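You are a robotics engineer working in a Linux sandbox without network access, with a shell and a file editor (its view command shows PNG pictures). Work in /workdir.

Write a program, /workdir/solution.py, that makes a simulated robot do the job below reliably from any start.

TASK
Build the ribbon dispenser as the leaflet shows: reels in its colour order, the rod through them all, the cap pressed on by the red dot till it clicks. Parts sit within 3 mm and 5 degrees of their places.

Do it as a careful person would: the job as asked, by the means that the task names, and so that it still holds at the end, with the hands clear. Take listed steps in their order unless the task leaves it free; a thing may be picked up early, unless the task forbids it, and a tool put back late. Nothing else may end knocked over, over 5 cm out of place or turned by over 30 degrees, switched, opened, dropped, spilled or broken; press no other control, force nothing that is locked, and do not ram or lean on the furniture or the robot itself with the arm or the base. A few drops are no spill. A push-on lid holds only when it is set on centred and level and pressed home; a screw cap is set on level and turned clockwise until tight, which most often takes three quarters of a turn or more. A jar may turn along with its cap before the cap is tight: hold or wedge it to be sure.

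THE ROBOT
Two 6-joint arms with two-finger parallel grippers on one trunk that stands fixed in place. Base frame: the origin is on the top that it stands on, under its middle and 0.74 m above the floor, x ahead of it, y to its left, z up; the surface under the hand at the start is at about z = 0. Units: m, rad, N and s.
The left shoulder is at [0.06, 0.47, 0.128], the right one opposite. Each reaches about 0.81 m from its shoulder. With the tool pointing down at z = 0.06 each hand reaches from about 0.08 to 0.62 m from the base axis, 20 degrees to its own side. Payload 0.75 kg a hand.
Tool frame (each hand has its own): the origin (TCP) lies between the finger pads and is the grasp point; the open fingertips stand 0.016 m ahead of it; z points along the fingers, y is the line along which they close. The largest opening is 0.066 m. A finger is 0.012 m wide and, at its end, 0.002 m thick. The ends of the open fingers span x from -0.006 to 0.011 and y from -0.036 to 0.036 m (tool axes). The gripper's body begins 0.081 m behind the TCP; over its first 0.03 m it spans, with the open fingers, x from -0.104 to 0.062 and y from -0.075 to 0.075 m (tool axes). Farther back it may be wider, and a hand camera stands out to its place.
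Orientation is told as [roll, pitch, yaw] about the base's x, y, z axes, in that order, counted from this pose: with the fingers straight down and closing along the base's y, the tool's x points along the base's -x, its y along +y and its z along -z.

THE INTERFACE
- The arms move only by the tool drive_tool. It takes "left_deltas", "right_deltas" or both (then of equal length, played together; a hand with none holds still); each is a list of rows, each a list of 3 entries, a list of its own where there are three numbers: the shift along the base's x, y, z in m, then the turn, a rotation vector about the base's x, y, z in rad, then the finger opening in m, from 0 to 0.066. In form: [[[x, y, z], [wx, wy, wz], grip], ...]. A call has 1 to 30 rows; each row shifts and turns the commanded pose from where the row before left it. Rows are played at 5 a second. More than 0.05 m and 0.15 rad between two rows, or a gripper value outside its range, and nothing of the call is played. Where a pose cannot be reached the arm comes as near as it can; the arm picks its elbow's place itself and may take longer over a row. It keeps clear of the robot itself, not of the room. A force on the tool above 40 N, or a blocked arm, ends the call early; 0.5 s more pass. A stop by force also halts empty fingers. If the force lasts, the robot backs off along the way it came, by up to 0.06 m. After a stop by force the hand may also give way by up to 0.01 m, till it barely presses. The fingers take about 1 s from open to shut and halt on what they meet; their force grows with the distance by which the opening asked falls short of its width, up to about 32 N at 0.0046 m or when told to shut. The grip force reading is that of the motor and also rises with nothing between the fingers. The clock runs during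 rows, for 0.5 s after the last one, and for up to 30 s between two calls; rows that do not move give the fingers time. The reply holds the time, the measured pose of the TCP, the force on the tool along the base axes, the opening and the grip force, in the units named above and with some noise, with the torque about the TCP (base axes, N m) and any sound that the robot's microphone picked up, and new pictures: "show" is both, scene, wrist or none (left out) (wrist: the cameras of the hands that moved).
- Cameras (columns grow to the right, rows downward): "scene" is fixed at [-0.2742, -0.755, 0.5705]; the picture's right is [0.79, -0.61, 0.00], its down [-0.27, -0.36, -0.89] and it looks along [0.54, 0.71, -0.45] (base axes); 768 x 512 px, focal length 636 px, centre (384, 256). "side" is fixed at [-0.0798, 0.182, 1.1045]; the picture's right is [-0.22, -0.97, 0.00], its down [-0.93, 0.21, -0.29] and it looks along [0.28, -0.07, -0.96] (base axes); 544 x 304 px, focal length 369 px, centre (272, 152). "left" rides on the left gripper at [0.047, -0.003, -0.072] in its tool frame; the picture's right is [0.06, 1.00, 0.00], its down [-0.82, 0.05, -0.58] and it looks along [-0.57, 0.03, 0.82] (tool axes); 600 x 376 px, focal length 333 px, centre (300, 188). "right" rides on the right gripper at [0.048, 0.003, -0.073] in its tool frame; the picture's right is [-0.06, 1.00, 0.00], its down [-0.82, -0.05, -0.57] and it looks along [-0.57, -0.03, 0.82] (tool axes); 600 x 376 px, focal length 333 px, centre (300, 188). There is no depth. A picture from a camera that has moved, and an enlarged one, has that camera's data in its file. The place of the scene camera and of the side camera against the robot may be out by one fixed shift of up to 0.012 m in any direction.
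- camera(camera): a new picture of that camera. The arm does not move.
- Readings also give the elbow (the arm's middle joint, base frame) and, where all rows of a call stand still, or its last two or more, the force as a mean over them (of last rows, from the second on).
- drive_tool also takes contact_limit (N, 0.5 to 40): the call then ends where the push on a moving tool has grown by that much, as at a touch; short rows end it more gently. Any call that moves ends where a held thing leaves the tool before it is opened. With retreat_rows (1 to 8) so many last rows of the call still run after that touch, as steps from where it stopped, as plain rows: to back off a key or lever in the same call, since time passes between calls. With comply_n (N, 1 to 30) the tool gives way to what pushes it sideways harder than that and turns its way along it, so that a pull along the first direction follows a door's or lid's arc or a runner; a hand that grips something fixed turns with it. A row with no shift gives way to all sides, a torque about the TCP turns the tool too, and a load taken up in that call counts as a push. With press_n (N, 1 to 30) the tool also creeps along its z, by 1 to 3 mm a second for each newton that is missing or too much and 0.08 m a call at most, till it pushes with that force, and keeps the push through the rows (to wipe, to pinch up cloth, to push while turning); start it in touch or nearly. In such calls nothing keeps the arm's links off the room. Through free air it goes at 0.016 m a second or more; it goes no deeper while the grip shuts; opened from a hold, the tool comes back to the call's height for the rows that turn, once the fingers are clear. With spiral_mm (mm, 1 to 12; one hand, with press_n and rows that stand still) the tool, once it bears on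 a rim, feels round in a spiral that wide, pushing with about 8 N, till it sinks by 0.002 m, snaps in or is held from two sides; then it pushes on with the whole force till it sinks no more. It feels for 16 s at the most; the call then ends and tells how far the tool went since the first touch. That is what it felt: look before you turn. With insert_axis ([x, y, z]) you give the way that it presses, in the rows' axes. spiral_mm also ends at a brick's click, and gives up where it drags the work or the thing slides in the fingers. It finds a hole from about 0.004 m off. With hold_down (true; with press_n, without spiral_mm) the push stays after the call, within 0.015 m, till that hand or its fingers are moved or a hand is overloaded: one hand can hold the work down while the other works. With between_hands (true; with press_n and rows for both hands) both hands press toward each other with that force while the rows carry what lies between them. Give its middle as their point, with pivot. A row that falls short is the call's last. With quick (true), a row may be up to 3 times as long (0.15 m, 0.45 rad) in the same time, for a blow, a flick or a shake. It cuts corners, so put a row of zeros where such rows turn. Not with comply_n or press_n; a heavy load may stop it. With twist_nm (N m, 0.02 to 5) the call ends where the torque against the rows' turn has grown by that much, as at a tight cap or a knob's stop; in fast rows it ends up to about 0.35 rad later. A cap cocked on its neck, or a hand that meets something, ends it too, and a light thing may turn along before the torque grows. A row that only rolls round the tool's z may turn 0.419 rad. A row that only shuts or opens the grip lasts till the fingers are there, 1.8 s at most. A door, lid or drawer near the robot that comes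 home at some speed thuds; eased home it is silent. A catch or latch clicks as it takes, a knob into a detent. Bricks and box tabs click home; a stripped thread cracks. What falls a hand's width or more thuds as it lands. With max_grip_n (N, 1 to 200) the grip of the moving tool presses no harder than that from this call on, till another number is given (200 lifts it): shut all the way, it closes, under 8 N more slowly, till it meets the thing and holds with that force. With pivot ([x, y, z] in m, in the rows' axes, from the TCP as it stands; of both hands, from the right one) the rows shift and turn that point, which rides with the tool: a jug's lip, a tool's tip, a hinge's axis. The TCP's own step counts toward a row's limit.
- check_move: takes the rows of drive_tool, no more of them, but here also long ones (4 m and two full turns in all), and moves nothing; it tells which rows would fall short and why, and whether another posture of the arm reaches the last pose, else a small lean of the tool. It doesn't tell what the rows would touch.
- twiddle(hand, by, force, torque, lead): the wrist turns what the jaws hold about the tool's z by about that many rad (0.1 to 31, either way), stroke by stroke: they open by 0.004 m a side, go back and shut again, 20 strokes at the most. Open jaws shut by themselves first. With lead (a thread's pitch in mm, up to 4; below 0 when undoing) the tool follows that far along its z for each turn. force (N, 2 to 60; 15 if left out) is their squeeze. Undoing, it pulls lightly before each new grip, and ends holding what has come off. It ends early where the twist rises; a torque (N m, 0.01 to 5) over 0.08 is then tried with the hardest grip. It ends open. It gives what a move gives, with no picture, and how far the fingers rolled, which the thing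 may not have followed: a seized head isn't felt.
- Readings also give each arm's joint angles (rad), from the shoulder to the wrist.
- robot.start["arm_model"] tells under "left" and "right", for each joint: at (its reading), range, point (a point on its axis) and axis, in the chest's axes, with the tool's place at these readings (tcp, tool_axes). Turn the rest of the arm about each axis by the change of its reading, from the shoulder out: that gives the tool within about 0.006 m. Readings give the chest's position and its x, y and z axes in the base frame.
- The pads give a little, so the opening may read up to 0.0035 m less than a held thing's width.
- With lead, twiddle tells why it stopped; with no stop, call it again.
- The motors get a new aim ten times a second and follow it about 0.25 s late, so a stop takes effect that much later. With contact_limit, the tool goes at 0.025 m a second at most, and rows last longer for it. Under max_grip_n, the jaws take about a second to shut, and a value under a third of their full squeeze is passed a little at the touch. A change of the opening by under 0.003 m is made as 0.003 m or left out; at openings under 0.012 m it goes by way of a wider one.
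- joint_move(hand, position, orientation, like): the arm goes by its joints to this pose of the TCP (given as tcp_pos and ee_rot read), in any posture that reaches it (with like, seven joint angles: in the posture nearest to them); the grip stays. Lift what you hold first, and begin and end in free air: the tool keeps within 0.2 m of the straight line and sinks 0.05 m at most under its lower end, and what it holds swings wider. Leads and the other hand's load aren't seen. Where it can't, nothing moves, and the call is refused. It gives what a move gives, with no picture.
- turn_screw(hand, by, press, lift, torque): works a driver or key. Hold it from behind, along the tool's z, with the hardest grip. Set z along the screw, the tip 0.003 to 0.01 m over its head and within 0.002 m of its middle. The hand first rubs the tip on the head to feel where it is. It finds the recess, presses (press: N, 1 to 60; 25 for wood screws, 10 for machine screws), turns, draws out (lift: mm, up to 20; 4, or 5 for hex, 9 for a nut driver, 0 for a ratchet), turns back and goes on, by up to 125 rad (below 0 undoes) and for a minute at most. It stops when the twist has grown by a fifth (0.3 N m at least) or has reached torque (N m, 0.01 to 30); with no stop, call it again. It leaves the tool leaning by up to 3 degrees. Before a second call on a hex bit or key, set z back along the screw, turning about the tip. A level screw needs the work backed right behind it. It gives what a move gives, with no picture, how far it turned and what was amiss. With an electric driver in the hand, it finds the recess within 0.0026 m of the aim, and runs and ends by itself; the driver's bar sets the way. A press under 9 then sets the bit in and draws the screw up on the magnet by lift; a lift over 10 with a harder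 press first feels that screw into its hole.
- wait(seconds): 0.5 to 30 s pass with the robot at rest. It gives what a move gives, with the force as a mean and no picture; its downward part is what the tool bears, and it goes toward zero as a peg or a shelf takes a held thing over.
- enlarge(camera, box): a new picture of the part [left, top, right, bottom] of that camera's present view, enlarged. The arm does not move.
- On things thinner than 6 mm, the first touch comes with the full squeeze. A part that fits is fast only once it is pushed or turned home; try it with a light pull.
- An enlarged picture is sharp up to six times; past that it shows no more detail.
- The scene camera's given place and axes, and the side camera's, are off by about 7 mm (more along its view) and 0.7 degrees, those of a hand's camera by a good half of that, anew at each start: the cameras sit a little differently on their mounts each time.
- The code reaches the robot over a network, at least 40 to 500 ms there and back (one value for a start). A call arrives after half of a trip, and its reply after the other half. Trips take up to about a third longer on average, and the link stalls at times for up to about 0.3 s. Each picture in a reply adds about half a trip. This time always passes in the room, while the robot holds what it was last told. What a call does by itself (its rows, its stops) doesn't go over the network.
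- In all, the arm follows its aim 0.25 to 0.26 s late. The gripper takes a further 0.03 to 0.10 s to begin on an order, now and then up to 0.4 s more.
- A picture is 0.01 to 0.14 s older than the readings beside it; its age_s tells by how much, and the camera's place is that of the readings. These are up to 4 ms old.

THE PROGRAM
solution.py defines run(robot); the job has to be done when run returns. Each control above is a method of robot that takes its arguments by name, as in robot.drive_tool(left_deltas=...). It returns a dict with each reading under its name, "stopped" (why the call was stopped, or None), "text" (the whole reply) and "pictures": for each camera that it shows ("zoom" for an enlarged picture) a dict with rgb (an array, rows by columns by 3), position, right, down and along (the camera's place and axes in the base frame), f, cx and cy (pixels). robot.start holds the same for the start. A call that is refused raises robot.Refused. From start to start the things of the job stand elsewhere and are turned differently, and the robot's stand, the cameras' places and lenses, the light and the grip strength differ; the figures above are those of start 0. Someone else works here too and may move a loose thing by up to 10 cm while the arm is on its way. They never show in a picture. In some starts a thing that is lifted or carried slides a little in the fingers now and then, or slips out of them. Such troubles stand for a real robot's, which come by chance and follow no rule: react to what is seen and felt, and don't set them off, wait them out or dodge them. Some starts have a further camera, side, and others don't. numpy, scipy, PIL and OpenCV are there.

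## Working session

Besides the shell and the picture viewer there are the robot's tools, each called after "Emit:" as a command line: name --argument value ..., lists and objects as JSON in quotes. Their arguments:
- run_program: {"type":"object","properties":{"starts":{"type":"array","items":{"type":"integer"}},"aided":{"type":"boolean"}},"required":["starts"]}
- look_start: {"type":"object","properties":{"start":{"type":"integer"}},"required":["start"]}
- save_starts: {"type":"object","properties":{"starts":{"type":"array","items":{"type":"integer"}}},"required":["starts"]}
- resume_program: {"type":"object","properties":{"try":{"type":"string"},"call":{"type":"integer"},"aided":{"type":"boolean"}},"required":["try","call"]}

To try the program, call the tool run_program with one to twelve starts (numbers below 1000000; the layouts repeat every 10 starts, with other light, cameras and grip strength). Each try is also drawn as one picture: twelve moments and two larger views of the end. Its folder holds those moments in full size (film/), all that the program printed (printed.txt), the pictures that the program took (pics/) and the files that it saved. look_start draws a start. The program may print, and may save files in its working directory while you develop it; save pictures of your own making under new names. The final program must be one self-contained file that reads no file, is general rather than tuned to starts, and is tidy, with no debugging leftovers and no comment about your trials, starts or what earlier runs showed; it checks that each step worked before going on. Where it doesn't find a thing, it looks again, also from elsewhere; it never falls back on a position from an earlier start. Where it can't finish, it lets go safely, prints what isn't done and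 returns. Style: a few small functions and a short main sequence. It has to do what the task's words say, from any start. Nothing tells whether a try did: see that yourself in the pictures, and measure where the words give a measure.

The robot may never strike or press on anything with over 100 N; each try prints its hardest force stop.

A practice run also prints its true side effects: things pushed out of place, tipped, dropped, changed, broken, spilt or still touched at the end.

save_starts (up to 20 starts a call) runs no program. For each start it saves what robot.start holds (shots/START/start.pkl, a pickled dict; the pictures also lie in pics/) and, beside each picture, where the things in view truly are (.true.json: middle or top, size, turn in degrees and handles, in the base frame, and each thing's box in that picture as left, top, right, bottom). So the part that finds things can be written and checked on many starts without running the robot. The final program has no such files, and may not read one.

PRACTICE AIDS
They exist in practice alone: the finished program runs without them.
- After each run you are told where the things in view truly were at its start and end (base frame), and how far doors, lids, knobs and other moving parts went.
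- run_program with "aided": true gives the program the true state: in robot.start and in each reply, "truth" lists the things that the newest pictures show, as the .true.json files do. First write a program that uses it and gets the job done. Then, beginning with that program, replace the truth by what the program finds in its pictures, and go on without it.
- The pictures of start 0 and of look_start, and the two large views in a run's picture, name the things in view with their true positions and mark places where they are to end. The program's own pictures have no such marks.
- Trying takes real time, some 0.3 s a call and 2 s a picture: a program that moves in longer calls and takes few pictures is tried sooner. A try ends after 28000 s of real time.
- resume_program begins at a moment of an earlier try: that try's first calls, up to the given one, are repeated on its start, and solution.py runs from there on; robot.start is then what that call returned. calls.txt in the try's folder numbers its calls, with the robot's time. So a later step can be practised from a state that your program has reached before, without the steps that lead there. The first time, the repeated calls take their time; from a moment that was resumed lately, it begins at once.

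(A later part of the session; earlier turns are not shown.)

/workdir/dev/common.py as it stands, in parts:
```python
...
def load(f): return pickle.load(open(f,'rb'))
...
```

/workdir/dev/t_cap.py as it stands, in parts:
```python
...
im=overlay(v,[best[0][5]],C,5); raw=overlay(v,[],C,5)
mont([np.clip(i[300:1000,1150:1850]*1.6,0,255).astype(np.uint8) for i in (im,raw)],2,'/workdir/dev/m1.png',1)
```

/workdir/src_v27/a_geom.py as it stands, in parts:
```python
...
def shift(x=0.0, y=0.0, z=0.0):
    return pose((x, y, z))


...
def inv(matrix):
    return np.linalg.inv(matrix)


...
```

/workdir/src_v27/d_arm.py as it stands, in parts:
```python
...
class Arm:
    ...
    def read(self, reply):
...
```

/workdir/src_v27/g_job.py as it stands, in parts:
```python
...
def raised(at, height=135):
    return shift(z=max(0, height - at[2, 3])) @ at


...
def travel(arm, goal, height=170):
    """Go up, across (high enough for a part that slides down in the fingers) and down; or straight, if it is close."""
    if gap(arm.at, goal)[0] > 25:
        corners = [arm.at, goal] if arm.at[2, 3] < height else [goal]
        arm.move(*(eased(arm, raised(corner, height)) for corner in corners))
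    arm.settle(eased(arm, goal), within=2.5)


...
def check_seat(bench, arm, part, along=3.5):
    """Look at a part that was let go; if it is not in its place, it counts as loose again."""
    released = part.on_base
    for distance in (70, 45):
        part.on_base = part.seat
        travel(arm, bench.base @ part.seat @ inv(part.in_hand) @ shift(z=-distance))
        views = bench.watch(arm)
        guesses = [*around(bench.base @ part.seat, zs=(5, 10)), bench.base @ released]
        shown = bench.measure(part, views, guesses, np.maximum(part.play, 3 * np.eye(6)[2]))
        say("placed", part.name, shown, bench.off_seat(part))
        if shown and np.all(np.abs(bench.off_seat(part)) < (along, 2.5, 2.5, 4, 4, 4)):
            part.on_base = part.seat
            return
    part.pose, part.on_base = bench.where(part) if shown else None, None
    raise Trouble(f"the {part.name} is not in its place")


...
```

Emit:
run_program --starts '[10007,10100,10211,10322,10433,10544,10655,10766,10877,10988,11099,11117]'

```text
start 10007: the program ran to its end; ended at 761 s after 442 calls; force stops 0; side effects: none; picture: runs/062_start10007/film.png
truly, at the start (base frame, m): dispenser base middle [0.204, -0.039, 0.018], turned -83.0 degrees; dispenser cheek middle [0.232, -0.254, 0.043], turned -81.0 degrees; dispenser cheek middle [0.242, -0.313, 0.043], turned -81.0 degrees; red satin reel middle [0.233, 0.2, 0.038], turned -88.0 degrees; yellow satin reel middle [0.228, 0.32, 0.038], turned -88.0 degrees; green satin reel middle [0.235, 0.14, 0.038], turned -88.0 degrees; blue satin reel middle [0.23, 0.26, 0.038], turned -88.0 degrees; guide bar middle [0.258, -0.412, 0.024], turned -81.0 degrees; reel rod middle [0.085, 0.223, 0.024], turned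 -1.0 degrees; red rod cap middle [0.144, -0.329, 0.02], turned 101.0 degrees; leaflet middle [0.447, 0.036, 0.133], turned -97.0 degrees; reel cradle middle [0.231, 0.23, 0.008], turned -88.0 degrees; parts board middle [0.247, -0.347, 0.009], turned -81.0 degrees; orange overlock cone middle [0.53, 0.405, 0.051], turned -90.0 degrees; rod rest middle [0.086, 0.218, 0.012], turned -91.0 degrees; cap rest middle [0.144, -0.329, 0.006], turned -79.0 degrees
truly, at the end (base frame, m): dispenser base middle [0.204, -0.041, 0.018], turned -83.0 degrees; dispenser cheek middle [0.223, -0.12, 0.042], turned -83.0 degrees; dispenser cheek middle [0.204, 0.039, 0.042], turned -83.0 degrees; red satin reel middle [0.207, 0.018, 0.048], turned -83.0 degrees; yellow satin reel middle [0.211, -0.022, 0.048], turned -83.0 degrees; green satin reel middle [0.216, -0.061, 0.048], turned -83.0 degrees; blue satin reel middle [0.221, -0.101, 0.048], turned -83.0 degrees; guide bar middle [0.165, -0.046, 0.027], turned -83.0 degrees; reel rod middle [0.213, -0.034, 0.048], turned 7.0 degrees; red rod cap middle [0.226, -0.138, 0.048], turned 7.0 degrees; parts board middle [0.248, -0.347, 0.009], turned -81.0 degrees; cap rest middle [0.144, -0.329, 0.006], turned -79.0 degrees; reel cradle middle [0.231, 0.23, 0.008], turned -88.0 degrees; orange overlock cone middle [0.53, 0.405, 0.051], turned -90.0 degrees; rod rest middle [0.085, 0.218, 0.012], turned -91.0 degrees; teal overlock cone middle [0.55, 0.48, 0.051], turned -90.0 degrees
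Done.

start 10100: the program ran to its end; ended at 749 s after 434 calls; force stops 0; side effects: none; picture: runs/062_start10100/film.png
truly, at the start (base frame, m): dispenser base middle [0.202, 0.037, 0.018], turned -94.0 degrees; dispenser cheek middle [0.211, -0.124, 0.043], turned -104.0 degrees; dispenser cheek middle [0.196, -0.182, 0.043], turned -104.0 degrees; red satin reel middle [0.249, 0.284, 0.038], turned -61.0 degrees; yellow satin reel middle [0.19, 0.389, 0.038], turned -61.0 degrees; green satin reel middle [0.278, 0.232, 0.038], turned -61.0 degrees; blue satin reel middle [0.219, 0.336, 0.038], turned -61.0 degrees; guide bar middle [0.171, -0.279, 0.024], turned -104.0 degrees; reel rod middle [0.029, 0.167, 0.024], turned 10.0 degrees; red rod cap middle [-0.001, -0.175, 0.02], turned 123.0 degrees; leaflet middle [0.47, 0.051, 0.133], turned -88.0 degrees; parts board middle [0.188, -0.216, 0.009], turned -104.0 degrees; orange overlock cone middle [0.53, 0.505, 0.051], turned -90.0 degrees; reel cradle middle [0.234, 0.31, 0.008], turned -61.0 degrees; rod rest middle [0.03, 0.163, 0.012], turned -80.0 degrees; teal overlock cone middle [0.55, 0.58, 0.051], turned -90.0 degrees
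truly, at the end (base frame, m): dispenser base middle [0.202, 0.035, 0.018], turned -94.0 degrees; dispenser cheek middle [0.206, -0.045, 0.042], turned -94.0 degrees; dispenser cheek middle [0.219, 0.114, 0.042], turned -94.0 degrees; red satin reel middle [0.217, 0.093, 0.048], turned -94.0 degrees; yellow satin reel middle [0.214, 0.053, 0.048], turned -94.0 degrees; green satin reel middle [0.211, 0.013, 0.048], turned -94.0 degrees; blue satin reel middle [0.208, -0.026, 0.048], turned -94.0 degrees; guide bar middle [0.163, 0.038, 0.027], turned -94.0 degrees; reel rod middle [0.213, 0.04, 0.048], turned -5.0 degrees; red rod cap middle [0.205, -0.065, 0.048], turned 175.0 degrees; reel cradle middle [0.234, 0.31, 0.008], turned -61.0 degrees; parts board middle [0.187, -0.216, 0.009], turned -104.0 degrees; orange overlock cone middle [0.53, 0.505, 0.051], turned -90.0 degrees; teal overlock cone middle [0.55, 0.58, 0.051], turned -90.0 degrees; rod rest middle [0.03, 0.163, 0.012], turned -80.0 degrees
Done.

start 10211: the program ran to its end; ended at 984 s after 477 calls; force stops 0; side effects: none; picture: runs/062_start10211/film.png
truly, at the start (base frame, m): dispenser base middle [0.183, -0.087, 0.018], turned -89.0 degrees; dispenser cheek middle [0.308, -0.195, 0.043], turned -88.0 degrees; dispenser cheek middle [0.31, -0.255, 0.043], turned -88.0 degrees; red satin reel middle [0.168, 0.205, 0.038], turned -99.0 degrees; yellow satin reel middle [0.186, 0.323, 0.038], turned -99.0 degrees; green satin reel middle [0.159, 0.146, 0.038], turned -99.0 degrees; blue satin reel middle [0.177, 0.264, 0.038], turned -99.0 degrees; guide bar middle [0.313, -0.355, 0.024], turned -88.0 degrees; reel rod middle [0.022, 0.214, 0.024], turned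 8.0 degrees; red rod cap middle [0.024, -0.224, 0.02], turned 115.0 degrees; leaflet middle [0.417, 0.077, 0.133], turned -93.0 degrees; orange overlock cone middle [0.53, 0.405, 0.051], turned -90.0 degrees; teal overlock cone middle [0.55, 0.48, 0.051], turned -90.0 degrees; reel cradle middle [0.173, 0.235, 0.008], turned -99.0 degrees; parts board middle [0.311, -0.29, 0.009], turned -88.0 degrees; rod rest middle [0.024, 0.21, 0.012], turned -82.0 degrees
truly, at the end (base frame, m): dispenser base middle [0.182, -0.09, 0.018], turned -89.0 degrees; dispenser cheek middle [0.194, -0.169, 0.042], turned -89.0 degrees; dispenser cheek middle [0.192, -0.01, 0.042], turned -89.0 degrees; red satin reel middle [0.192, -0.03, 0.048], turned -89.0 degrees; yellow satin reel middle [0.192, -0.071, 0.048], turned -89.0 degrees; green satin reel middle [0.192, -0.11, 0.048], turned -89.0 degrees; blue satin reel middle [0.193, -0.15, 0.048], turned -89.0 degrees; guide bar middle [0.287, -0.287, 0.027], turned -110.0 degrees; reel rod middle [0.192, -0.084, 0.048], turned 1.0 degrees; red rod cap middle [0.194, -0.189, 0.048], turned -179.0 degrees; parts board middle [0.311, -0.29, 0.009], turned -88.0 degrees; reel cradle middle [0.169, 0.235, 0.008], turned -99.0 degrees; orange overlock cone middle [0.53, 0.405, 0.051], turned -90.0 degrees; teal overlock cone middle [0.55, 0.48, 0.051], turned -90.0 degrees; cap rest middle [0.023, -0.224, 0.006], turned -65.0 degrees; rod rest middle [0.021, 0.21, 0.012], turned -83.0 degrees
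Trouble with the guide bar: a move was cut short: stopped in row 11 (right hand): the held thing left the tool; the commanded pose is now the measured one
Trouble with the guide bar: the guide bar is not found
Trouble with the guide bar: the guide bar is not found
Trouble with the guide bar: the guide bar is not found
Trouble with the guide bar: the guide bar is not found
Not done: guide bar

start 10322: the program ran to its end; ended at 930 s after 468 calls; force stops 0; side effects: none; picture: runs/062_start10322/film.png
truly, at the start (base frame, m): dispenser base middle [0.149, -0.046, 0.018], turned -107.0 degrees; dispenser cheek middle [0.223, -0.265, 0.043], turned -88.0 degrees; dispenser cheek middle [0.225, -0.325, 0.043], turned -88.0 degrees; red satin reel middle [0.32, 0.104, 0.038], turned -77.0 degrees; yellow satin reel middle [0.292, 0.221, 0.038], turned -77.0 degrees; green satin reel middle [0.333, 0.046, 0.038], turned -77.0 degrees; blue satin reel middle [0.306, 0.163, 0.038], turned -77.0 degrees; guide bar middle [0.228, -0.425, 0.024], turned -88.0 degrees; reel rod middle [0.11, 0.257, 0.024], turned -25.0 degrees; red rod cap middle [-0.008, -0.265, 0.02], turned 120.0 degrees; orange overlock cone middle [0.53, 0.405, 0.051], turned -90.0 degrees; leaflet middle [0.491, -0.124, 0.133], turned -92.0 degrees; teal overlock cone middle [0.55, 0.48, 0.051], turned -90.0 degrees; reel cradle middle [0.313, 0.133, 0.008], turned -77.0 degrees; parts board middle [0.226, -0.36, 0.009], turned -88.0 degrees; rod rest middle [0.109, 0.253, 0.012], turned -115.0 degrees
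truly, at the end (base frame, m): dispenser base middle [0.148, -0.05, 0.018], turned -108.0 degrees; dispenser cheek middle [0.182, 0.023, 0.042], turned -108.0 degrees; dispenser cheek middle [0.133, -0.129, 0.042], turned -108.0 degrees; red satin reel middle [0.175, 0.003, 0.048], turned -108.0 degrees; yellow satin reel middle [0.163, -0.036, 0.048], turned -108.0 degrees; green satin reel middle [0.151, -0.073, 0.048], turned -107.0 degrees; blue satin reel middle [0.139, -0.111, 0.048], turned -107.0 degrees; guide bar middle [0.11, -0.039, 0.027], turned -108.0 degrees; reel rod middle [0.159, -0.048, 0.048], turned -18.0 degrees; red rod cap middle [0.127, -0.148, 0.048], turned -18.0 degrees; parts board middle [0.231, -0.359, 0.009], turned -89.0 degrees; rod rest middle [0.108, 0.253, 0.012], turned -115.0 degrees; orange overlock cone middle [0.53, 0.405, 0.051], turned -90.0 degrees; teal overlock cone middle [0.55, 0.48, 0.051], turned -90.0 degrees; reel cradle middle [0.312, 0.133, 0.008], turned -77.0 degrees; cap rest middle [-0.009, -0.265, 0.006], turned -60.0 degrees
Trouble with the guide bar: the guide bar was gripped askew, and now lies where the hand can stand upright
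Done.

start 10433: the program ran to its end; ended at 752 s after 404 calls; force stops 0; side effects: none; picture: runs/062_start10433/film.png
truly, at the start (base frame, m): dispenser base middle [0.176, -0.06, 0.018], turned -63.0 degrees; dispenser cheek middle [0.262, -0.234, 0.043], turned -106.0 degrees; dispenser cheek middle [0.245, -0.292, 0.043], turned -106.0 degrees; red satin reel middle [0.162, 0.17, 0.038], turned -104.0 degrees; yellow satin reel middle [0.191, 0.287, 0.038], turned -104.0 degrees; green satin reel middle [0.147, 0.112, 0.038], turned -104.0 degrees; blue satin reel middle [0.176, 0.228, 0.038], turned -104.0 degrees; guide bar middle [0.217, -0.388, 0.024], turned -106.0 degrees; reel rod middle [0.003, 0.222, 0.024], turned -32.0 degrees; red rod cap middle [0.1, -0.238, 0.02], turned 82.0 degrees; leaflet middle [0.427, -0.042, 0.133], turned -92.0 degrees; orange overlock cone middle [0.53, 0.405, 0.051], turned -90.0 degrees; parts board middle [0.236, -0.325, 0.009], turned -106.0 degrees; teal overlock cone middle [0.55, 0.48, 0.051], turned -90.0 degrees; reel cradle middle [0.169, 0.199, 0.008], turned -104.0 degrees; cap rest middle [0.1, -0.238, 0.006], turned -98.0 degrees
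truly, at the end (base frame, m): dispenser base middle [0.176, -0.061, 0.018], turned -63.0 degrees; dispenser cheek middle [0.149, 0.014, 0.042], turned -63.0 degrees; dispenser cheek middle [0.222, -0.127, 0.042], turned -63.0 degrees; red satin reel middle [0.158, -0.005, 0.048], turned -63.0 degrees; yellow satin reel middle [0.177, -0.04, 0.048], turned -63.0 degrees; green satin reel middle [0.195, -0.075, 0.048], turned -63.0 degrees; blue satin reel middle [0.213, -0.111, 0.048], turned -63.0 degrees; guide bar middle [0.141, -0.08, 0.027], turned -63.0 degrees; reel rod middle [0.183, -0.051, 0.048], turned -153.0 degrees; red rod cap middle [0.231, -0.144, 0.048], turned -153.0 degrees; parts board middle [0.236, -0.325, 0.009], turned -106.0 degrees; reel cradle middle [0.167, 0.2, 0.008], turned -104.0 degrees; orange overlock cone middle [0.53, 0.405, 0.051], turned -90.0 degrees; cap rest middle [0.099, -0.238, 0.006], turned -98.0 degrees; teal overlock cone middle [0.55, 0.48, 0.051], turned -90.0 degrees; rod rest middle [0.001, 0.218, 0.012], turned -122.0 degrees
Done.

start 10544: the program ran to its end; ended at 1072 s after 408 calls; force stops 0; side effects: none; picture: runs/062_start10544/film.png
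truly, at the start (base frame, m): dispenser base middle [0.173, -0.049, 0.018], turned -73.0 degrees; dispenser cheek middle [0.267, -0.218, 0.043], turned -98.0 degrees; dispenser cheek middle [0.258, -0.277, 0.043], turned -98.0 degrees; red satin reel middle [0.178, 0.183, 0.038], turned -75.0 degrees; yellow satin reel middle [0.147, 0.299, 0.038], turned -75.0 degrees; green satin reel middle [0.193, 0.125, 0.038], turned -75.0 degrees; blue satin reel middle [0.162, 0.241, 0.038], turned -75.0 degrees; guide bar middle [0.244, -0.376, 0.024], turned -98.0 degrees; reel rod middle [0.028, 0.206, 0.024], turned 24.0 degrees; red rod cap middle [0.075, -0.286, 0.02], turned 73.0 degrees; leaflet middle [0.467, -0.025, 0.133], turned -81.0 degrees; reel cradle middle [0.17, 0.212, 0.008], turned -75.0 degrees; orange overlock cone middle [0.53, 0.455, 0.051], turned -90.0 degrees; parts board middle [0.253, -0.312, 0.009], turned -98.0 degrees; teal overlock cone middle [0.55, 0.53, 0.051], turned -90.0 degrees; rod rest middle [0.031, 0.202, 0.012], turned -66.0 degrees
truly, at the end (base frame, m): dispenser base middle [0.174, -0.051, 0.018], turned -73.0 degrees; dispenser cheek middle [0.16, 0.028, 0.042], turned -73.0 degrees; dispenser cheek middle [0.207, -0.125, 0.042], turned -73.0 degrees; red satin reel middle [0.166, 0.008, 0.048], turned -73.0 degrees; yellow satin reel middle [0.178, -0.031, 0.048], turned -73.0 degrees; green satin reel middle [0.189, -0.068, 0.048], turned -73.0 degrees; blue satin reel middle [0.201, -0.106, 0.048], turned -73.0 degrees; guide bar middle [0.136, -0.063, 0.027], turned -73.0 degrees; reel rod middle [0.182, -0.043, 0.048], turned -163.0 degrees; red rod cap middle [0.212, -0.143, 0.048], turned -163.0 degrees;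 parts board middle [0.253, -0.312, 0.009], turned -98.0 degrees; cap rest middle [0.075, -0.286, 0.006], turned -107.0 degrees; reel cradle middle [0.167, 0.212, 0.008], turned -75.0 degrees; orange overlock cone middle [0.53, 0.455, 0.051], turned -90.0 degrees; teal overlock cone middle [0.55, 0.53, 0.051], turned -90.0 degrees; rod rest middle [0.031, 0.202, 0.012], turned -66.0 degrees
Done.

start 10655: the program ran to its end; ended at 802 s after 442 calls; force stops 0; side effects: none; picture: runs/062_start10655/film.png
truly, at the start (base frame, m): dispenser base middle [0.202, -0.045, 0.018], turned -58.0 degrees; dispenser cheek middle [0.326, -0.224, 0.043], turned -118.0 degrees; dispenser cheek middle [0.298, -0.277, 0.043], turned -118.0 degrees; red satin reel middle [0.223, 0.182, 0.038], turned -76.0 degrees; yellow satin reel middle [0.193, 0.298, 0.038], turned -76.0 degrees; green satin reel middle [0.238, 0.124, 0.038], turned -76.0 degrees; blue satin reel middle [0.208, 0.24, 0.038], turned -76.0 degrees; guide bar middle [0.251, -0.365, 0.024], turned -118.0 degrees; reel rod middle [0.024, 0.224, 0.024], turned -23.0 degrees; red rod cap middle [0.016, -0.286, 0.02], turned 94.0 degrees; leaflet middle [0.463, 0.063, 0.133], turned -95.0 degrees; reel cradle middle [0.215, 0.211, 0.008], turned -76.0 degrees; parts board middle [0.282, -0.307, 0.009], turned -118.0 degrees; orange overlock cone middle [0.53, 0.405, 0.051], turned -90.0 degrees; rod rest middle [0.023, 0.22, 0.012], turned -113.0 degrees; teal overlock cone middle [0.55, 0.48, 0.051], turned -90.0 degrees
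truly, at the end (base frame, m): dispenser base middle [0.205, -0.047, 0.018], turned -57.0 degrees; dispenser cheek middle [0.256, -0.108, 0.042], turned -57.0 degrees; dispenser cheek middle [0.169, 0.025, 0.042], turned -57.0 degrees; red satin reel middle [0.181, 0.007, 0.048], turned -57.0 degrees; yellow satin reel middle [0.203, -0.026, 0.048], turned -57.0 degrees; green satin reel middle [0.224, -0.059, 0.048], turned -57.0 degrees; blue satin reel middle [0.246, -0.092, 0.048], turned -57.0 degrees; guide bar middle [0.172, -0.069, 0.027], turned -57.0 degrees; reel rod middle [0.21, -0.037, 0.048], turned 33.0 degrees; red rod cap middle [0.267, -0.125, 0.048], turned 34.0 degrees; parts board middle [0.281, -0.307, 0.009], turned -118.0 degrees; reel cradle middle [0.213, 0.211, 0.008], turned -75.0 degrees; orange overlock cone middle [0.53, 0.405, 0.051], turned -90.0 degrees; teal overlock cone middle [0.55, 0.48, 0.051], turned -90.0 degrees; cap rest middle [0.015, -0.286, 0.006], turned -86.0 degrees; rod rest middle [0.022, 0.22, 0.012], turned -113.0 degrees
Trouble with the cap: a move was cut short: out of reach
Done.

start 10766: the program ran to its end; ended at 760 s after 437 calls; force stops 0; side effects: none; picture: runs/062_start10766/film.png
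truly, at the start (base frame, m): dispenser base middle [0.181, 0.062, 0.018], turned -87.0 degrees; dispenser cheek middle [0.186, -0.1, 0.043], turned -91.0 degrees; dispenser cheek middle [0.184, -0.16, 0.043], turned -91.0 degrees; red satin reel middle [0.188, 0.317, 0.038], turned -101.0 degrees; yellow satin reel middle [0.211, 0.435, 0.038], turned -101.0 degrees; green satin reel middle [0.177, 0.258, 0.038], turned -101.0 degrees; blue satin reel middle [0.2, 0.376, 0.038], turned -101.0 degrees; guide bar middle [0.183, -0.26, 0.024], turned -91.0 degrees; reel rod middle [0.01, 0.242, 0.024], turned 7.0 degrees; red rod cap middle [0.098, -0.172, 0.02], turned 127.0 degrees; reel cradle middle [0.194, 0.347, 0.008], turned -101.0 degrees; orange overlock cone middle [0.53, 0.505, 0.051], turned -90.0 degrees; teal overlock cone middle [0.55, 0.58, 0.051], turned -90.0 degrees; parts board middle [0.184, -0.195, 0.009], turned -91.0 degrees; rod rest middle [0.011, 0.237, 0.012], turned -83.0 degrees
truly, at the end (base frame, m): dispenser base middle [0.182, 0.06, 0.018], turned -87.0 degrees; dispenser cheek middle [0.196, -0.02, 0.042], turned -87.0 degrees; dispenser cheek middle [0.188, 0.14, 0.042], turned -87.0 degrees; red satin reel middle [0.19, 0.119, 0.048], turned -87.0 degrees; yellow satin reel middle [0.191, 0.079, 0.048], turned -87.0 degrees; green satin reel middle [0.193, 0.04, 0.048], turned -87.0 degrees; blue satin reel middle [0.195, -0.001, 0.048], turned -87.0 degrees; guide bar middle [0.143, 0.057, 0.027], turned -87.0 degrees; reel rod middle [0.192, 0.065, 0.048], turned 3.0 degrees; red rod cap middle [0.197, -0.039, 0.048], turned -177.0 degrees; reel cradle middle [0.192, 0.347, 0.008], turned -101.0 degrees; orange overlock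 cone middle [0.53, 0.505, 0.051], turned -90.0 degrees; parts board middle [0.184, -0.195, 0.009], turned -91.0 degrees; teal overlock cone middle [0.55, 0.58, 0.051], turned -90.0 degrees; cap rest middle [0.097, -0.172, 0.006], turned -53.0 degrees; rod rest middle [0.01, 0.237, 0.012], turned -83.0 degrees
Done.

start 10877: the program ran to its end; ended at 752 s after 418 calls; force stops 0; side effects: none; picture: runs/062_start10877/film.png
truly, at the start (base frame, m): dispenser base middle [0.204, -0.039, 0.018], turned -83.0 degrees; dispenser cheek middle [0.232, -0.254, 0.043], turned -81.0 degrees; dispenser cheek middle [0.242, -0.313, 0.043], turned -81.0 degrees; red satin reel middle [0.233, 0.2, 0.038], turned -88.0 degrees; yellow satin reel middle [0.228, 0.32, 0.038], turned -88.0 degrees; green satin reel middle [0.235, 0.14, 0.038], turned -88.0 degrees; blue satin reel middle [0.23, 0.26, 0.038], turned -88.0 degrees; guide bar middle [0.258, -0.412, 0.024], turned -81.0 degrees; reel rod middle [0.085, 0.223, 0.024], turned -1.0 degrees; red rod cap middle [0.144, -0.329, 0.02], turned 101.0 degrees; leaflet middle [0.447, 0.036, 0.133], turned -97.0 degrees; orange overlock cone middle [0.53, 0.405, 0.051], turned -90.0 degrees; reel cradle middle [0.231, 0.23, 0.008], turned -88.0 degrees; teal overlock cone middle [0.55, 0.48, 0.051], turned -90.0 degrees; parts board middle [0.247, -0.347, 0.009], turned -81.0 degrees; rod rest middle [0.086, 0.218, 0.012], turned -91.0 degrees
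truly, at the end (base frame, m): dispenser base middle [0.203, -0.043, 0.018], turned -84.0 degrees; dispenser cheek middle [0.205, 0.037, 0.042], turned -84.0 degrees; dispenser cheek middle [0.222, -0.122, 0.042], turned -83.0 degrees; red satin reel middle [0.207, 0.016, 0.048], turned -84.0 degrees; yellow satin reel middle [0.211, -0.024, 0.048], turned -84.0 degrees; green satin reel middle [0.215, -0.063, 0.048], turned -84.0 degrees; blue satin reel middle [0.22, -0.103, 0.048], turned -84.0 degrees; guide bar middle [0.164, -0.048, 0.027], turned -84.0 degrees; reel rod middle [0.212, -0.037, 0.048], turned 6.0 degrees; red rod cap middle [0.223, -0.141, 0.048], turned 6.0 degrees; parts board middle [0.249, -0.347, 0.009], turned -81.0 degrees; cap rest middle [0.143, -0.329, 0.006], turned -80.0 degrees; reel cradle middle [0.229, 0.23, 0.008], turned -88.0 degrees; orange overlock cone middle [0.53, 0.405, 0.051], turned -90.0 degrees; rod rest middle [0.085, 0.218, 0.012], turned -91.0 degrees; teal overlock cone middle [0.55, 0.48, 0.051], turned -90.0 degrees
Done.

start 10988: the program ran to its end; ended at 753 s after 396 calls; force stops 0; side effects: none; picture: runs/062_start10988/film.png
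truly, at the start (base frame, m): dispenser base middle [0.143, 0.023, 0.018], turned -75.0 degrees; dispenser cheek middle [0.201, -0.144, 0.043], turned -95.0 degrees; dispenser cheek middle [0.195, -0.204, 0.043], turned -95.0 degrees; red satin reel middle [0.23, 0.293, 0.038], turned -90.0 degrees; yellow satin reel middle [0.231, 0.413, 0.038], turned -90.0 degrees; green satin reel middle [0.23, 0.233, 0.038], turned -90.0 degrees; blue satin reel middle [0.231, 0.353, 0.038], turned -90.0 degrees; guide bar middle [0.187, -0.304, 0.024], turned -95.0 degrees; reel rod middle [0.008, 0.249, 0.024], turned -28.0 degrees; red rod cap middle [0.035, -0.22, 0.02], turned 71.0 degrees; reel cradle middle [0.23, 0.323, 0.008], turned -90.0 degrees; parts board middle [0.192, -0.239, 0.009], turned -95.0 degrees; orange overlock cone middle [0.53, 0.505, 0.051], turned -90.0 degrees; leaflet middle [0.431, 0.017, 0.133], turned -102.0 degrees
truly, at the end (base frame, m): dispenser base middle [0.144, 0.022, 0.018], turned -76.0 degrees; dispenser cheek middle [0.133, 0.101, 0.042], turned -76.0 degrees; dispenser cheek middle [0.173, -0.053, 0.042], turned -76.0 degrees; red satin reel middle [0.139, 0.082, 0.048], turned -76.0 degrees; yellow satin reel middle [0.149, 0.042, 0.048], turned -76.0 degrees; green satin reel middle [0.159, 0.003, 0.048], turned -76.0 degrees; blue satin reel middle [0.168, -0.035, 0.048], turned -76.0 degrees; guide bar middle [0.105, 0.012, 0.027], turned -76.0 degrees; reel rod middle [0.152, 0.03, 0.048], turned 14.0 degrees; red rod cap middle [0.178, -0.072, 0.048], turned -166.0 degrees; reel cradle middle [0.228, 0.323, 0.008], turned -90.0 degrees; parts board middle [0.192, -0.239, 0.009], turned -95.0 degrees; orange overlock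 cone middle [0.53, 0.505, 0.051], turned -90.0 degrees; rod rest middle [0.006, 0.245, 0.012], turned -117.0 degrees; cap rest middle [0.033, -0.22, 0.006], turned -108.0 degrees; teal overlock cone middle [0.55, 0.58, 0.051], turned -90.0 degrees
Done.

start 11099: the program ran to its end; ended at 772 s after 430 calls; force stops 0; side effects: none; picture: runs/062_start11099/film.png
truly, at the start (base frame, m): dispenser base middle [0.206, 0.063, 0.018], turned -101.0 degrees; dispenser cheek middle [0.268, -0.128, 0.043], turned -123.0 degrees; dispenser cheek middle [0.236, -0.178, 0.043], turned -123.0 degrees; red satin reel middle [0.236, 0.311, 0.038], turned -104.0 degrees; yellow satin reel middle [0.265, 0.427, 0.038], turned -104.0 degrees; green satin reel middle [0.222, 0.252, 0.038], turned -104.0 degrees; blue satin reel middle [0.25, 0.369, 0.038], turned -104.0 degrees; guide bar middle [0.182, -0.262, 0.024], turned -123.0 degrees; reel rod middle [0.058, 0.201, 0.024], turned 23.0 degrees; red rod cap middle [0.062, -0.232, 0.02], turned 58.0 degrees; reel cradle middle [0.243, 0.34, 0.008], turned -104.0 degrees; orange overlock cone middle [0.53, 0.505, 0.051], turned -90.0 degrees; parts board middle [0.217, -0.208, 0.009], turned -123.0 degrees; teal overlock cone middle [0.55, 0.58, 0.051], turned -90.0 degrees; leaflet middle [0.452, 0.094, 0.133], turned -88.0 degrees; rod rest middle [0.061, 0.197, 0.012], turned -67.0 degrees
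truly, at the end (base frame, m): dispenser base middle [0.204, 0.058, 0.018], turned -102.0 degrees; dispenser cheek middle [0.198, -0.022, 0.042], turned -102.0 degrees; dispenser cheek middle [0.23, 0.135, 0.042], turned -102.0 degrees; red satin reel middle [0.226, 0.114, 0.048], turned -102.0 degrees; yellow satin reel middle [0.217, 0.074, 0.048], turned -102.0 degrees; green satin reel middle [0.21, 0.036, 0.048], turned -102.0 degrees; blue satin reel middle [0.202, -0.003, 0.048], turned -102.0 degrees; guide bar middle [0.165, 0.067, 0.027], turned -102.0 degrees; reel rod middle [0.215, 0.062, 0.048], turned -12.0 degrees; red rod cap middle [0.194, -0.041, 0.048], turned 168.0 degrees; reel cradle middle [0.243, 0.34, 0.008], turned -104.0 degrees; orange overlock cone middle [0.53, 0.505, 0.051], turned -90.0 degrees; parts board middle [0.217, -0.208, 0.009], turned -123.0 degrees; cap rest middle [0.062, -0.232, 0.006], turned -123.0 degrees; teal overlock cone middle [0.55, 0.58, 0.051], turned -90.0 degrees; rod rest middle [0.061, 0.197, 0.012], turned -67.0 degrees
Done.

start 11117: the program ran to its end; ended at 1111 s after 516 calls; force stops 0; side effects: none; picture: runs/062_start11117/film.png
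truly, at the start (base frame, m): dispenser base middle [0.204, -0.039, 0.018], turned -83.0 degrees; dispenser cheek middle [0.232, -0.254, 0.043], turned -81.0 degrees; dispenser cheek middle [0.242, -0.313, 0.043], turned -81.0 degrees; red satin reel middle [0.233, 0.2, 0.038], turned -88.0 degrees; yellow satin reel middle [0.228, 0.32, 0.038], turned -88.0 degrees; green satin reel middle [0.235, 0.14, 0.038], turned -88.0 degrees; blue satin reel middle [0.23, 0.26, 0.038], turned -88.0 degrees; guide bar middle [0.258, -0.412, 0.024], turned -81.0 degrees; reel rod middle [0.085, 0.222, 0.024], turned -1.0 degrees; red rod cap middle [0.144, -0.329, 0.02], turned 101.0 degrees; leaflet middle [0.447, 0.036, 0.133], turned -97.0 degrees; orange overlock cone middle [0.53, 0.405, 0.051], turned -90.0 degrees; reel cradle middle [0.231, 0.23, 0.008], turned -88.0 degrees; teal overlock cone middle [0.55, 0.48, 0.051], turned -90.0 degrees; parts board middle [0.247, -0.348, 0.009], turned -81.0 degrees; rod rest middle [0.086, 0.218, 0.012], turned -91.0 degrees
truly, at the end (base frame, m): dispenser base middle [0.204, -0.04, 0.018], turned -83.0 degrees; dispenser cheek middle [0.224, -0.118, 0.042], turned -83.0 degrees; dispenser cheek middle [0.205, 0.041, 0.049], turned -85.0 degrees; red satin reel middle [0.207, 0.02, 0.057], turned -86.0 degrees; yellow satin reel middle [0.212, -0.02, 0.049], turned -83.0 degrees; green satin reel middle [0.216, -0.057, 0.048], turned -84.0 degrees; blue satin reel middle [0.221, -0.097, 0.048], turned -83.0 degrees; guide bar middle [0.169, -0.045, 0.035], turned -86.0 degrees; reel rod middle [0.213, -0.033, 0.052], turned 27.0 degrees; red rod cap middle [0.226, -0.137, 0.047], turned 31.0 degrees; parts board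 middle [0.247, -0.348, 0.009], turned -81.0 degrees; cap rest middle [0.144, -0.329, 0.006], turned -80.0 degrees; reel cradle middle [0.229, 0.23, 0.008], turned -88.0 degrees; orange overlock cone middle [0.53, 0.405, 0.051], turned -90.0 degrees; rod rest middle [0.085, 0.218, 0.012], turned -91.0 degrees; teal overlock cone middle [0.55, 0.48, 0.051], turned -90.0 degrees
Trouble with the guide bar: the guide bar is not in its place
Trouble with the guide bar: the guide bar is not in its place
Trouble with the guide bar: the guide bar is not found
Trouble with the guide bar: the guide bar is not found
Trouble with the guide bar: the guide bar is not found
Not done: guide bar
```

View /workdir/runs/062_start11117/film.png

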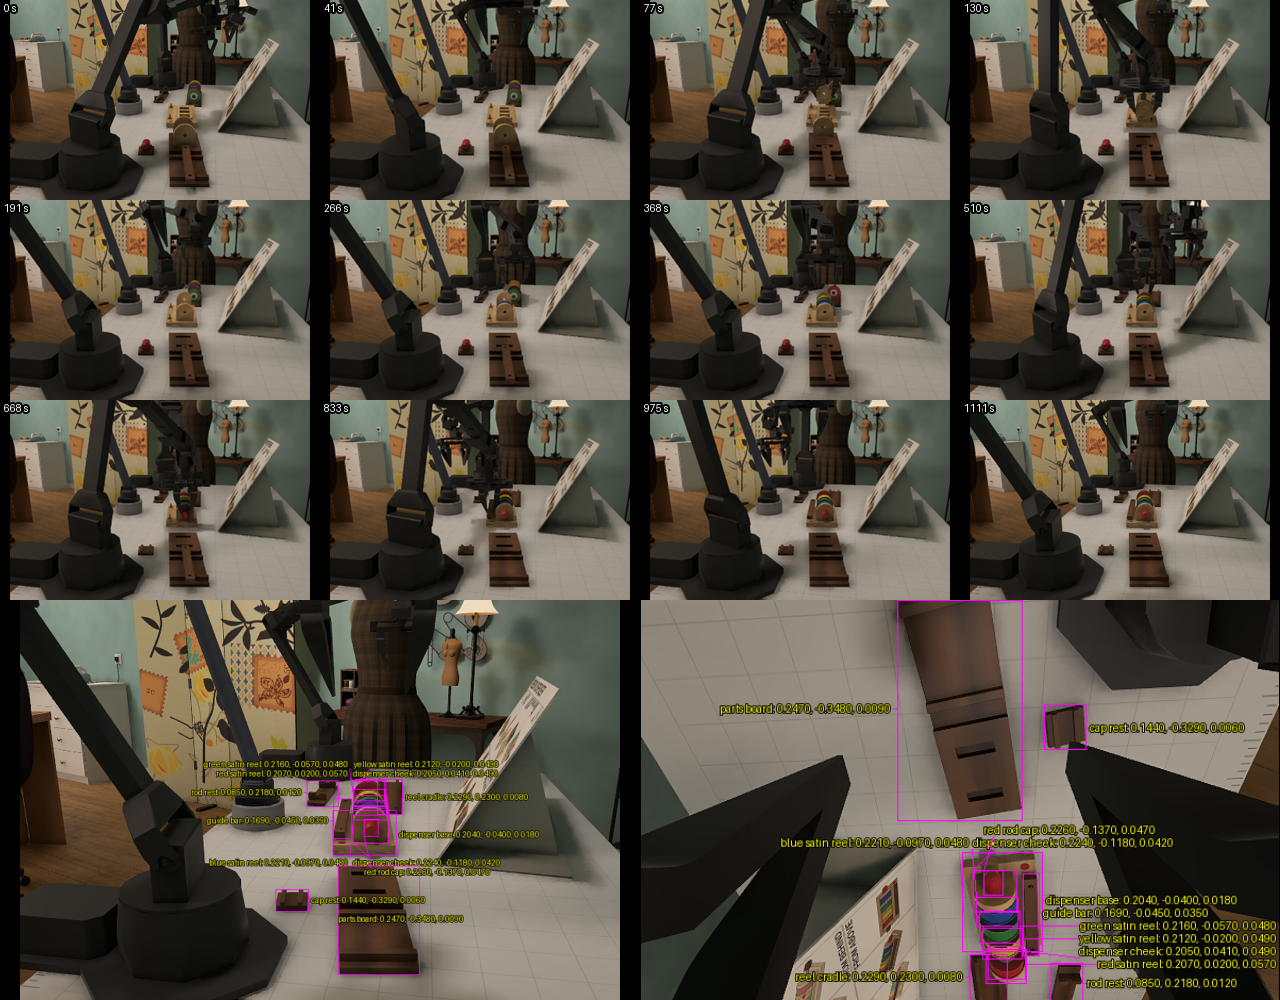

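```bash
cd /workdir; ls runs/062_start11117/pics/*.png | xargs -n1 basename | tail -62 | tr '\n' ' '; echo; ls runs/062_start10211/pics/*.png | xargs -n1 basename | tail -34 | tr '\n' ' '; cat runs/062_start11117/pics/$(ls runs/062_start11117/pics | grep json | tail -1)
```

```text
286_right.png 288_right.png 290_right.png 292_right.png 294_right.png 296_right.png 302_right.png 303_left.png 310_right.png 312_right.png 315_right.png 317_right.png 320_right.png 322_right.png 324_right.png 326_right.png 328_right.png 331_right.png 350_right.png 363_right.png 370_right.png 375_right.png 383_right.png 385_right.png 405_right.png 409_right.png 420_right.png 426_right.png 438_left.png 439_right.png 449_left.png 450_right.png 453_left.png 454_right.png 457_left.png 458_right.png 464_left.png 465_right.png 476_left.png 477_right.png 494_left.png 495_right.png 502_left.png 503_right.png 512_right.png 515_right.png 518_right.png 521_right.png 524_right.png 527_right.png 532_right.png 535_right.png 539_right.png 542_right.png 545_right.png 548_right.png 553_right.png 556_right.png 559_right.png 562_right.png 566_right.png 569_right.png 
356_right.png 360_right.png 366_right.png 376_right.png 383_right.png 385_right.png 401_right.png 416_right.png 422_right.png 436_right.png 442_right.png 445_right.png 448_right.png 451_right.png 454_right.png 459_right.png 464_right.png 467_right.png 470_right.png 474_right.png 478_right.png 482_right.png 487_right.png 490_right.png 493_right.png 498_right.png 501_right.png 504_right.png 509_right.png 512_right.png 515_right.png 520_right.png 523_right.png 527_right.png {"position": [0.2337, -0.394, 0.371], "right": [-0.9982, 0.058, 0.0128], "down": [0.0593, 0.9609, 0.2706], "along": [0.0035, 0.2708, -0.9626], "f": 332.9, "cx": 300.0, "cy": 188.0,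 "age_s": 0.054}
```

```bash
cd /workdir; python3 - <<'E'
import cv2,numpy as np
T=[]
for n in (438,449,453,457,464,476,494,502):
    im=cv2.imread(f'runs/062_start11117/pics/{n}_left.png')[150:330,180:400]
    im=(255*(im/255.)**0.7).astype(np.uint8); im=cv2.resize(im,None,fx=1.9,fy=1.9,interpolation=cv2.INTER_CUBIC); cv2.putText(im,str(n),(4,18),0,0.6,(0,255,255),2); T.append(im)
R=[]
for n in (450,454,458,465):
    im=cv2.imread(f'runs/062_start11117/pics/{n}_right.png')[:, 70:530]
    im=(255*(im/255.)**0.6).astype(np.uint8); im=cv2.resize(im,T[0].shape[1::-1]); cv2.putText(im,str(n),(4,18),0,0.6,(0,255,255),2); R.append(im)
cv2.imwrite('dev/m1.png',np.vstack([np.hstack(T[:4]),np.hstack(T[4:]),np.hstack(R)]))
E
sed -n '438,505p' runs/062_start11117/calls.txt | awk '{printf "%s:%s:%s ", $1,$2,substr($4,1,3)}'
```

```text
438:925.0:dri 439:925.3:cam 440:936.0:cam 441:939.1:dri 442:941.7:dri 443:943.5:dri 444:945.4:dri 445:947.3:dri 446:949.1:dri 447:949.4:cam 448:959.7:cam 449:961.7:dri 450:963.1:dri 451:964.6:dri 452:967.3:dri 453:971.1:dri 454:973.0:dri 455:974.9:dri 456:975.2:cam 457:979.5:dri 458:981.4:dri 459:981.7:cam 460:986.4:dri 461:988.3:dri 462:988.6:cam 463:994.0:dri 464:995.9:dri 465:996.2:cam 466:999.9:dri 467:1001.8:dri 468:1002.1:cam 469:1006.4:dri 470:1008.2:dri 471:1008.6:cam 472:1011.8:dri 473:1013.3:dri 474:1016.1:dri 475:1017.9:dri 476:1018.4:cam 477:1022.9:dri 478:1024.7:dri 479:1025.2:cam 480:1029.9:dri 481:1031.8:dri 482:1032.2:cam 483:1037.3:dri 484:1039.2:dri 485:1039.5:cam 486:1043.2:dri 487:1045.0:dri 488:1045.4:cam 489:1049.7:dri 490:1051.6:dri 491:1052.0:cam 492:1055.4:dri 493:1056.9:dri 494:1059.7:dri 495:1061.7:dri 496:1062.0:cam 497:1066.4:dri 498:1068.2:dri 499:1068.7:cam 500:1073.5:dri 501:1075.3:dri 502:1075.7:cam 503:1081.0:dri 504:1082.9:dri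 505:1083.2:cam 
```

View /workdir/dev/m1.png

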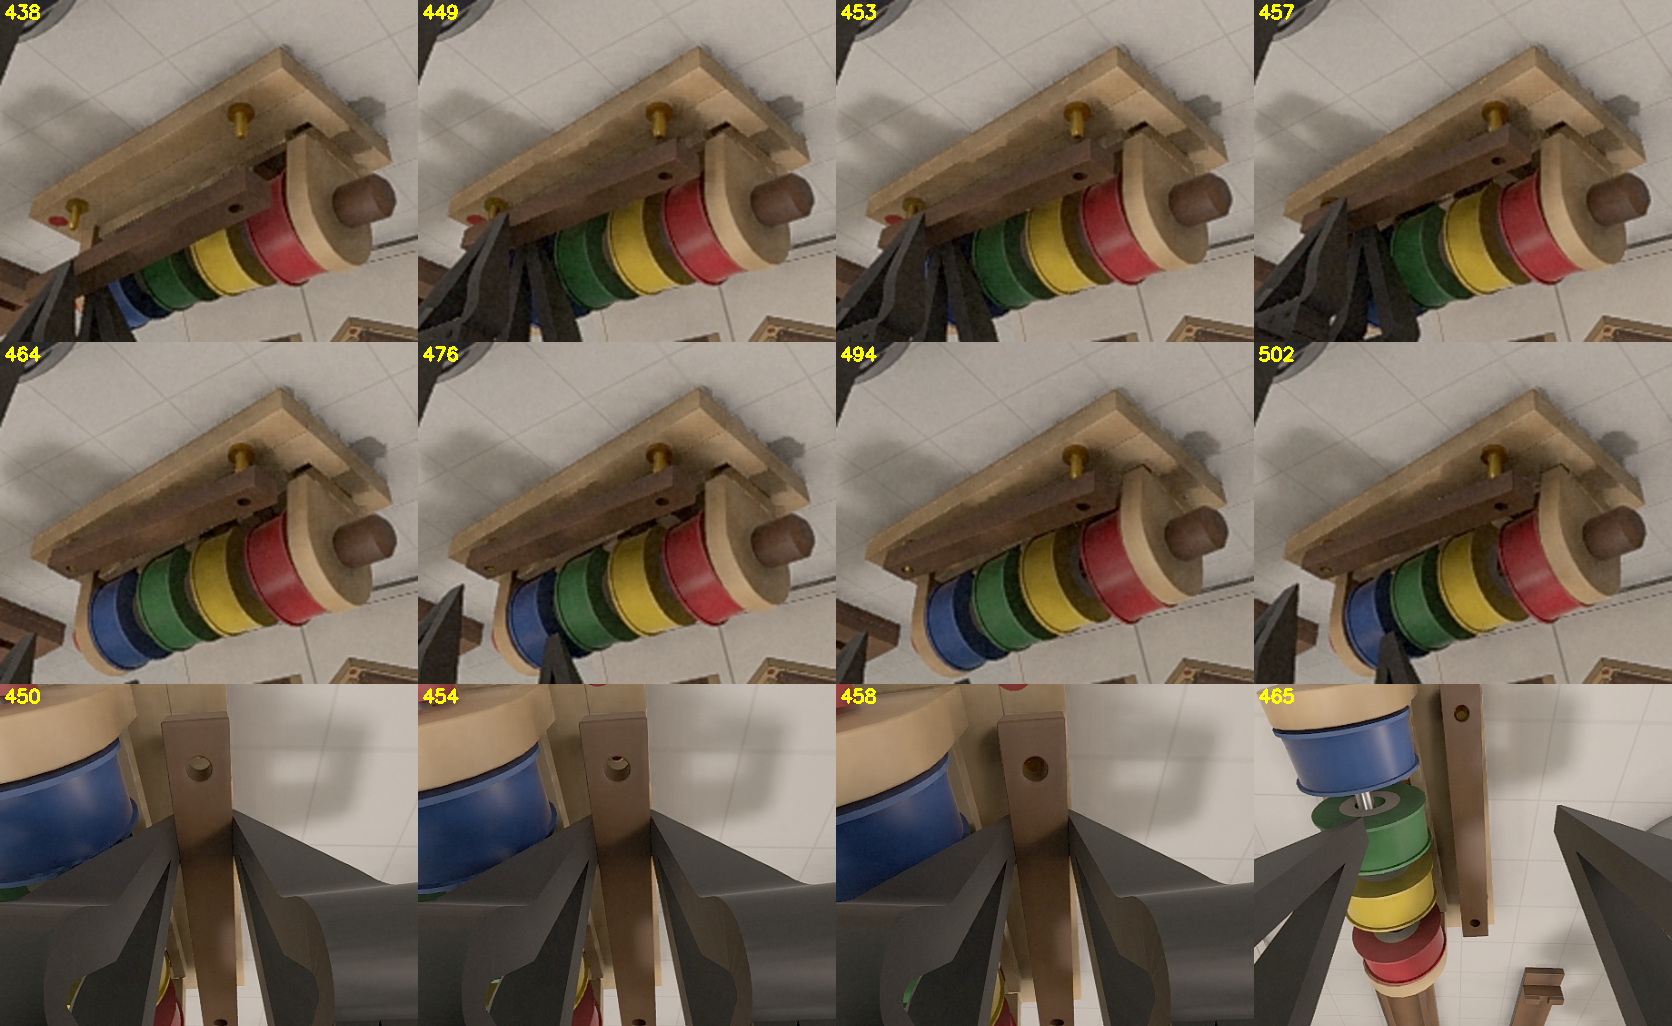

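```bash
cd /workdir; sed -n '392,449p' runs/062_start11117/calls.txt | awk '{printf "%s:%s:%s ", $1,$2,substr($4,1,3)}'; echo; for n in 450 454 458 465 477 495 503; do python3 -c "
import json;j=json.load(open('runs/062_start11117/pics/${n}_right.json'));print($n,j['position'])"; done; cat dev/mkstate.py | head -50; python3 - <<'E'
import cv2,numpy as np
R=[]
for n in (465,477,495,503):
    im=cv2.imread(f'/workdir/runs/062_start11117/pics/{n}_right.png')[:, 70:470]
    im=(255*(im/255.)**0.6).astype(np.uint8); cv2.putText(im,str(n),(4,18),0,0.6,(0,255,255),2); R.append(im)
cv2.imwrite('/workdir/dev/m1.png',np.hstack(R))
E
```

```text
392:798.9:dri 393:800.7:dri 394:802.7:dri 395:804.6:dri 396:806.5:dri 397:806.8:cam 398:815.9:cam 399:818.2:dri 400:820.0:dri 401:820.4:cam 402:829.9:cam 403:832.8:dri 404:833.1:cam 405:841.9:cam 406:843.7:dri 407:846.1:dri 408:848.0:dri 409:849.9:dri 410:851.7:dri 411:852.1:cam 412:862.3:cam 413:865.3:dri 414:867.8:dri 415:869.6:dri 416:871.5:dri 417:873.4:dri 418:875.2:dri 419:877.1:dri 420:879.0:dri 421:881.1:dri 422:881.4:cam 423:891.1:cam 424:893.1:dri 425:894.6:dri 426:896.0:dri 427:898.4:dri 428:900.9:dri 429:902.9:dri 430:904.9:dri 431:907.1:dri 432:909.0:dri 433:910.4:dri 434:915.6:dri 435:917.3:dri 436:919.7:dri 437:922.7:dri 438:925.0:dri 439:925.3:cam 440:936.0:cam 441:939.1:dri 442:941.7:dri 443:943.5:dri 444:945.4:dri 445:947.3:dri 446:949.1:dri 447:949.4:cam 448:959.7:cam 449:961.7:dri 
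450 [0.1666, -0.1356, 0.1294]
454 [0.1677, -0.1376, 0.1288]
458 [0.1674, -0.1375, 0.1188]
465 [0.1678, -0.1361, 0.1829]
477 [0.1652, -0.1324, 0.16]
495 [0.1661, -0.135, 0.1835]
503 [0.165, -0.1284, 0.1611]
"""mkstate.py run stateK call note_of_base"""
from common import *
run,k,call,n=sys.argv[1],sys.argv[2],int(sys.argv[3]),int(sys.argv[4])
st=load(f'{rundir(run)}/state{k}.pkl')
for m in load(f'{rundir(run)}/moves.pkl'):
    if m['call']<=call: st['arms'][m['side']].update(joints=m['q'],aim=m['aim'],errors=m['err'],sag=m['sag'],grip=66.0)
v,B,C,d=getnote(run,n); st['bench']['base']=B[0].pose; st['helper']='left'; st['calls']=call
pickle.dump(st,open('/workdir/dev/resume.pkl','wb'))
```

View /workdir/dev/m1.png

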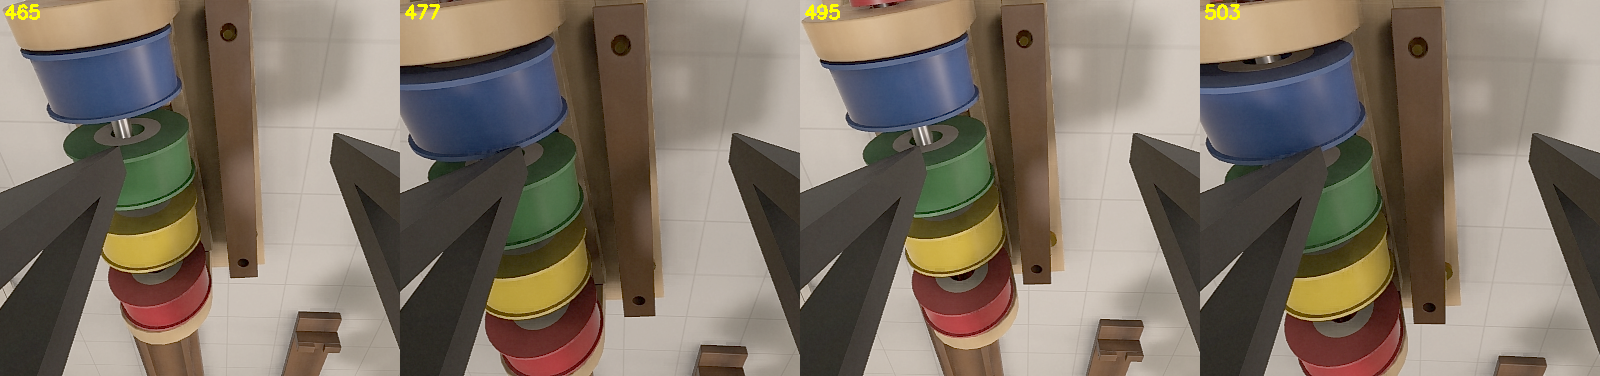

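```bash
cd /workdir; python3 - <<'E'
f='/workdir/src/g_job.py'; s=open(f).read()
a="        travel(arm, bench.base @ part.seat @ inv(part.in_hand) @ shift(z=-distance))\n"
b="        travel(arm, raised(bench.base @ part.seat @ inv(part.in_hand) @ shift(z=-distance), 102))\n"
assert a in s; open(f,'w').write(s.replace(a,b))
import cv2,numpy as np
R=[]
for n in (422,436,442,445,448,451):
    im=cv2.imread(f'/workdir/runs/062_start10211/pics/{n}_right.png')
    im=(255*(im/255.)**0.7).astype(np.uint8); im=cv2.resize(im,None,fx=0.85,fy=0.85,interpolation=cv2.INTER_AREA); cv2.putText(im,str(n),(4,18),0,0.6,(0,255,255),2); R.append(im)
cv2.imwrite('/workdir/dev/m1.png',np.vstack([np.hstack(R[:3]),np.hstack(R[3:])]))
E
sed -n '/^def fit(/,/^def fitted/p' src/c_fit.py | grep -n "note\|say"; sed -n '/    def locate/,$p' src/f_bench.py | grep -n "note\|say"; grep -l "hold (40, 0, 13.5)" runs/*/log.txt
```

```text
11:        note(f"sight {tw(inv(self.base) @ base.pose).round(1)}", view, bodies, covers)
36:        for view in views: note(f"measure {part.name} {tw(inv(guesses[0]) @ body.pose).round(1)}", view, [body], self.covers(but=[part]))
runs/033_start108/log.txt
runs/033_start118/log.txt
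runs/033_start128/log.txt
runs/034_start128/log.txt
runs/034_start138/log.txt
runs/036_start8/log.txt
runs/037_start308/log.txt
runs/038_start612/log.txt
runs/045_start7202/log.txt
runs/045_start7808/log.txt
runs/051_start7000/log.txt
runs/052_start7606/log.txt
runs/053_start7707/log.txt
runs/054_start7000/log.txt
runs/055_start7303/log.txt
runs/059_start9505/log.txt
runs/059_start9707/log.txt
runs/060_start9707/log.txt
runs/061_start9707/log.txt
```

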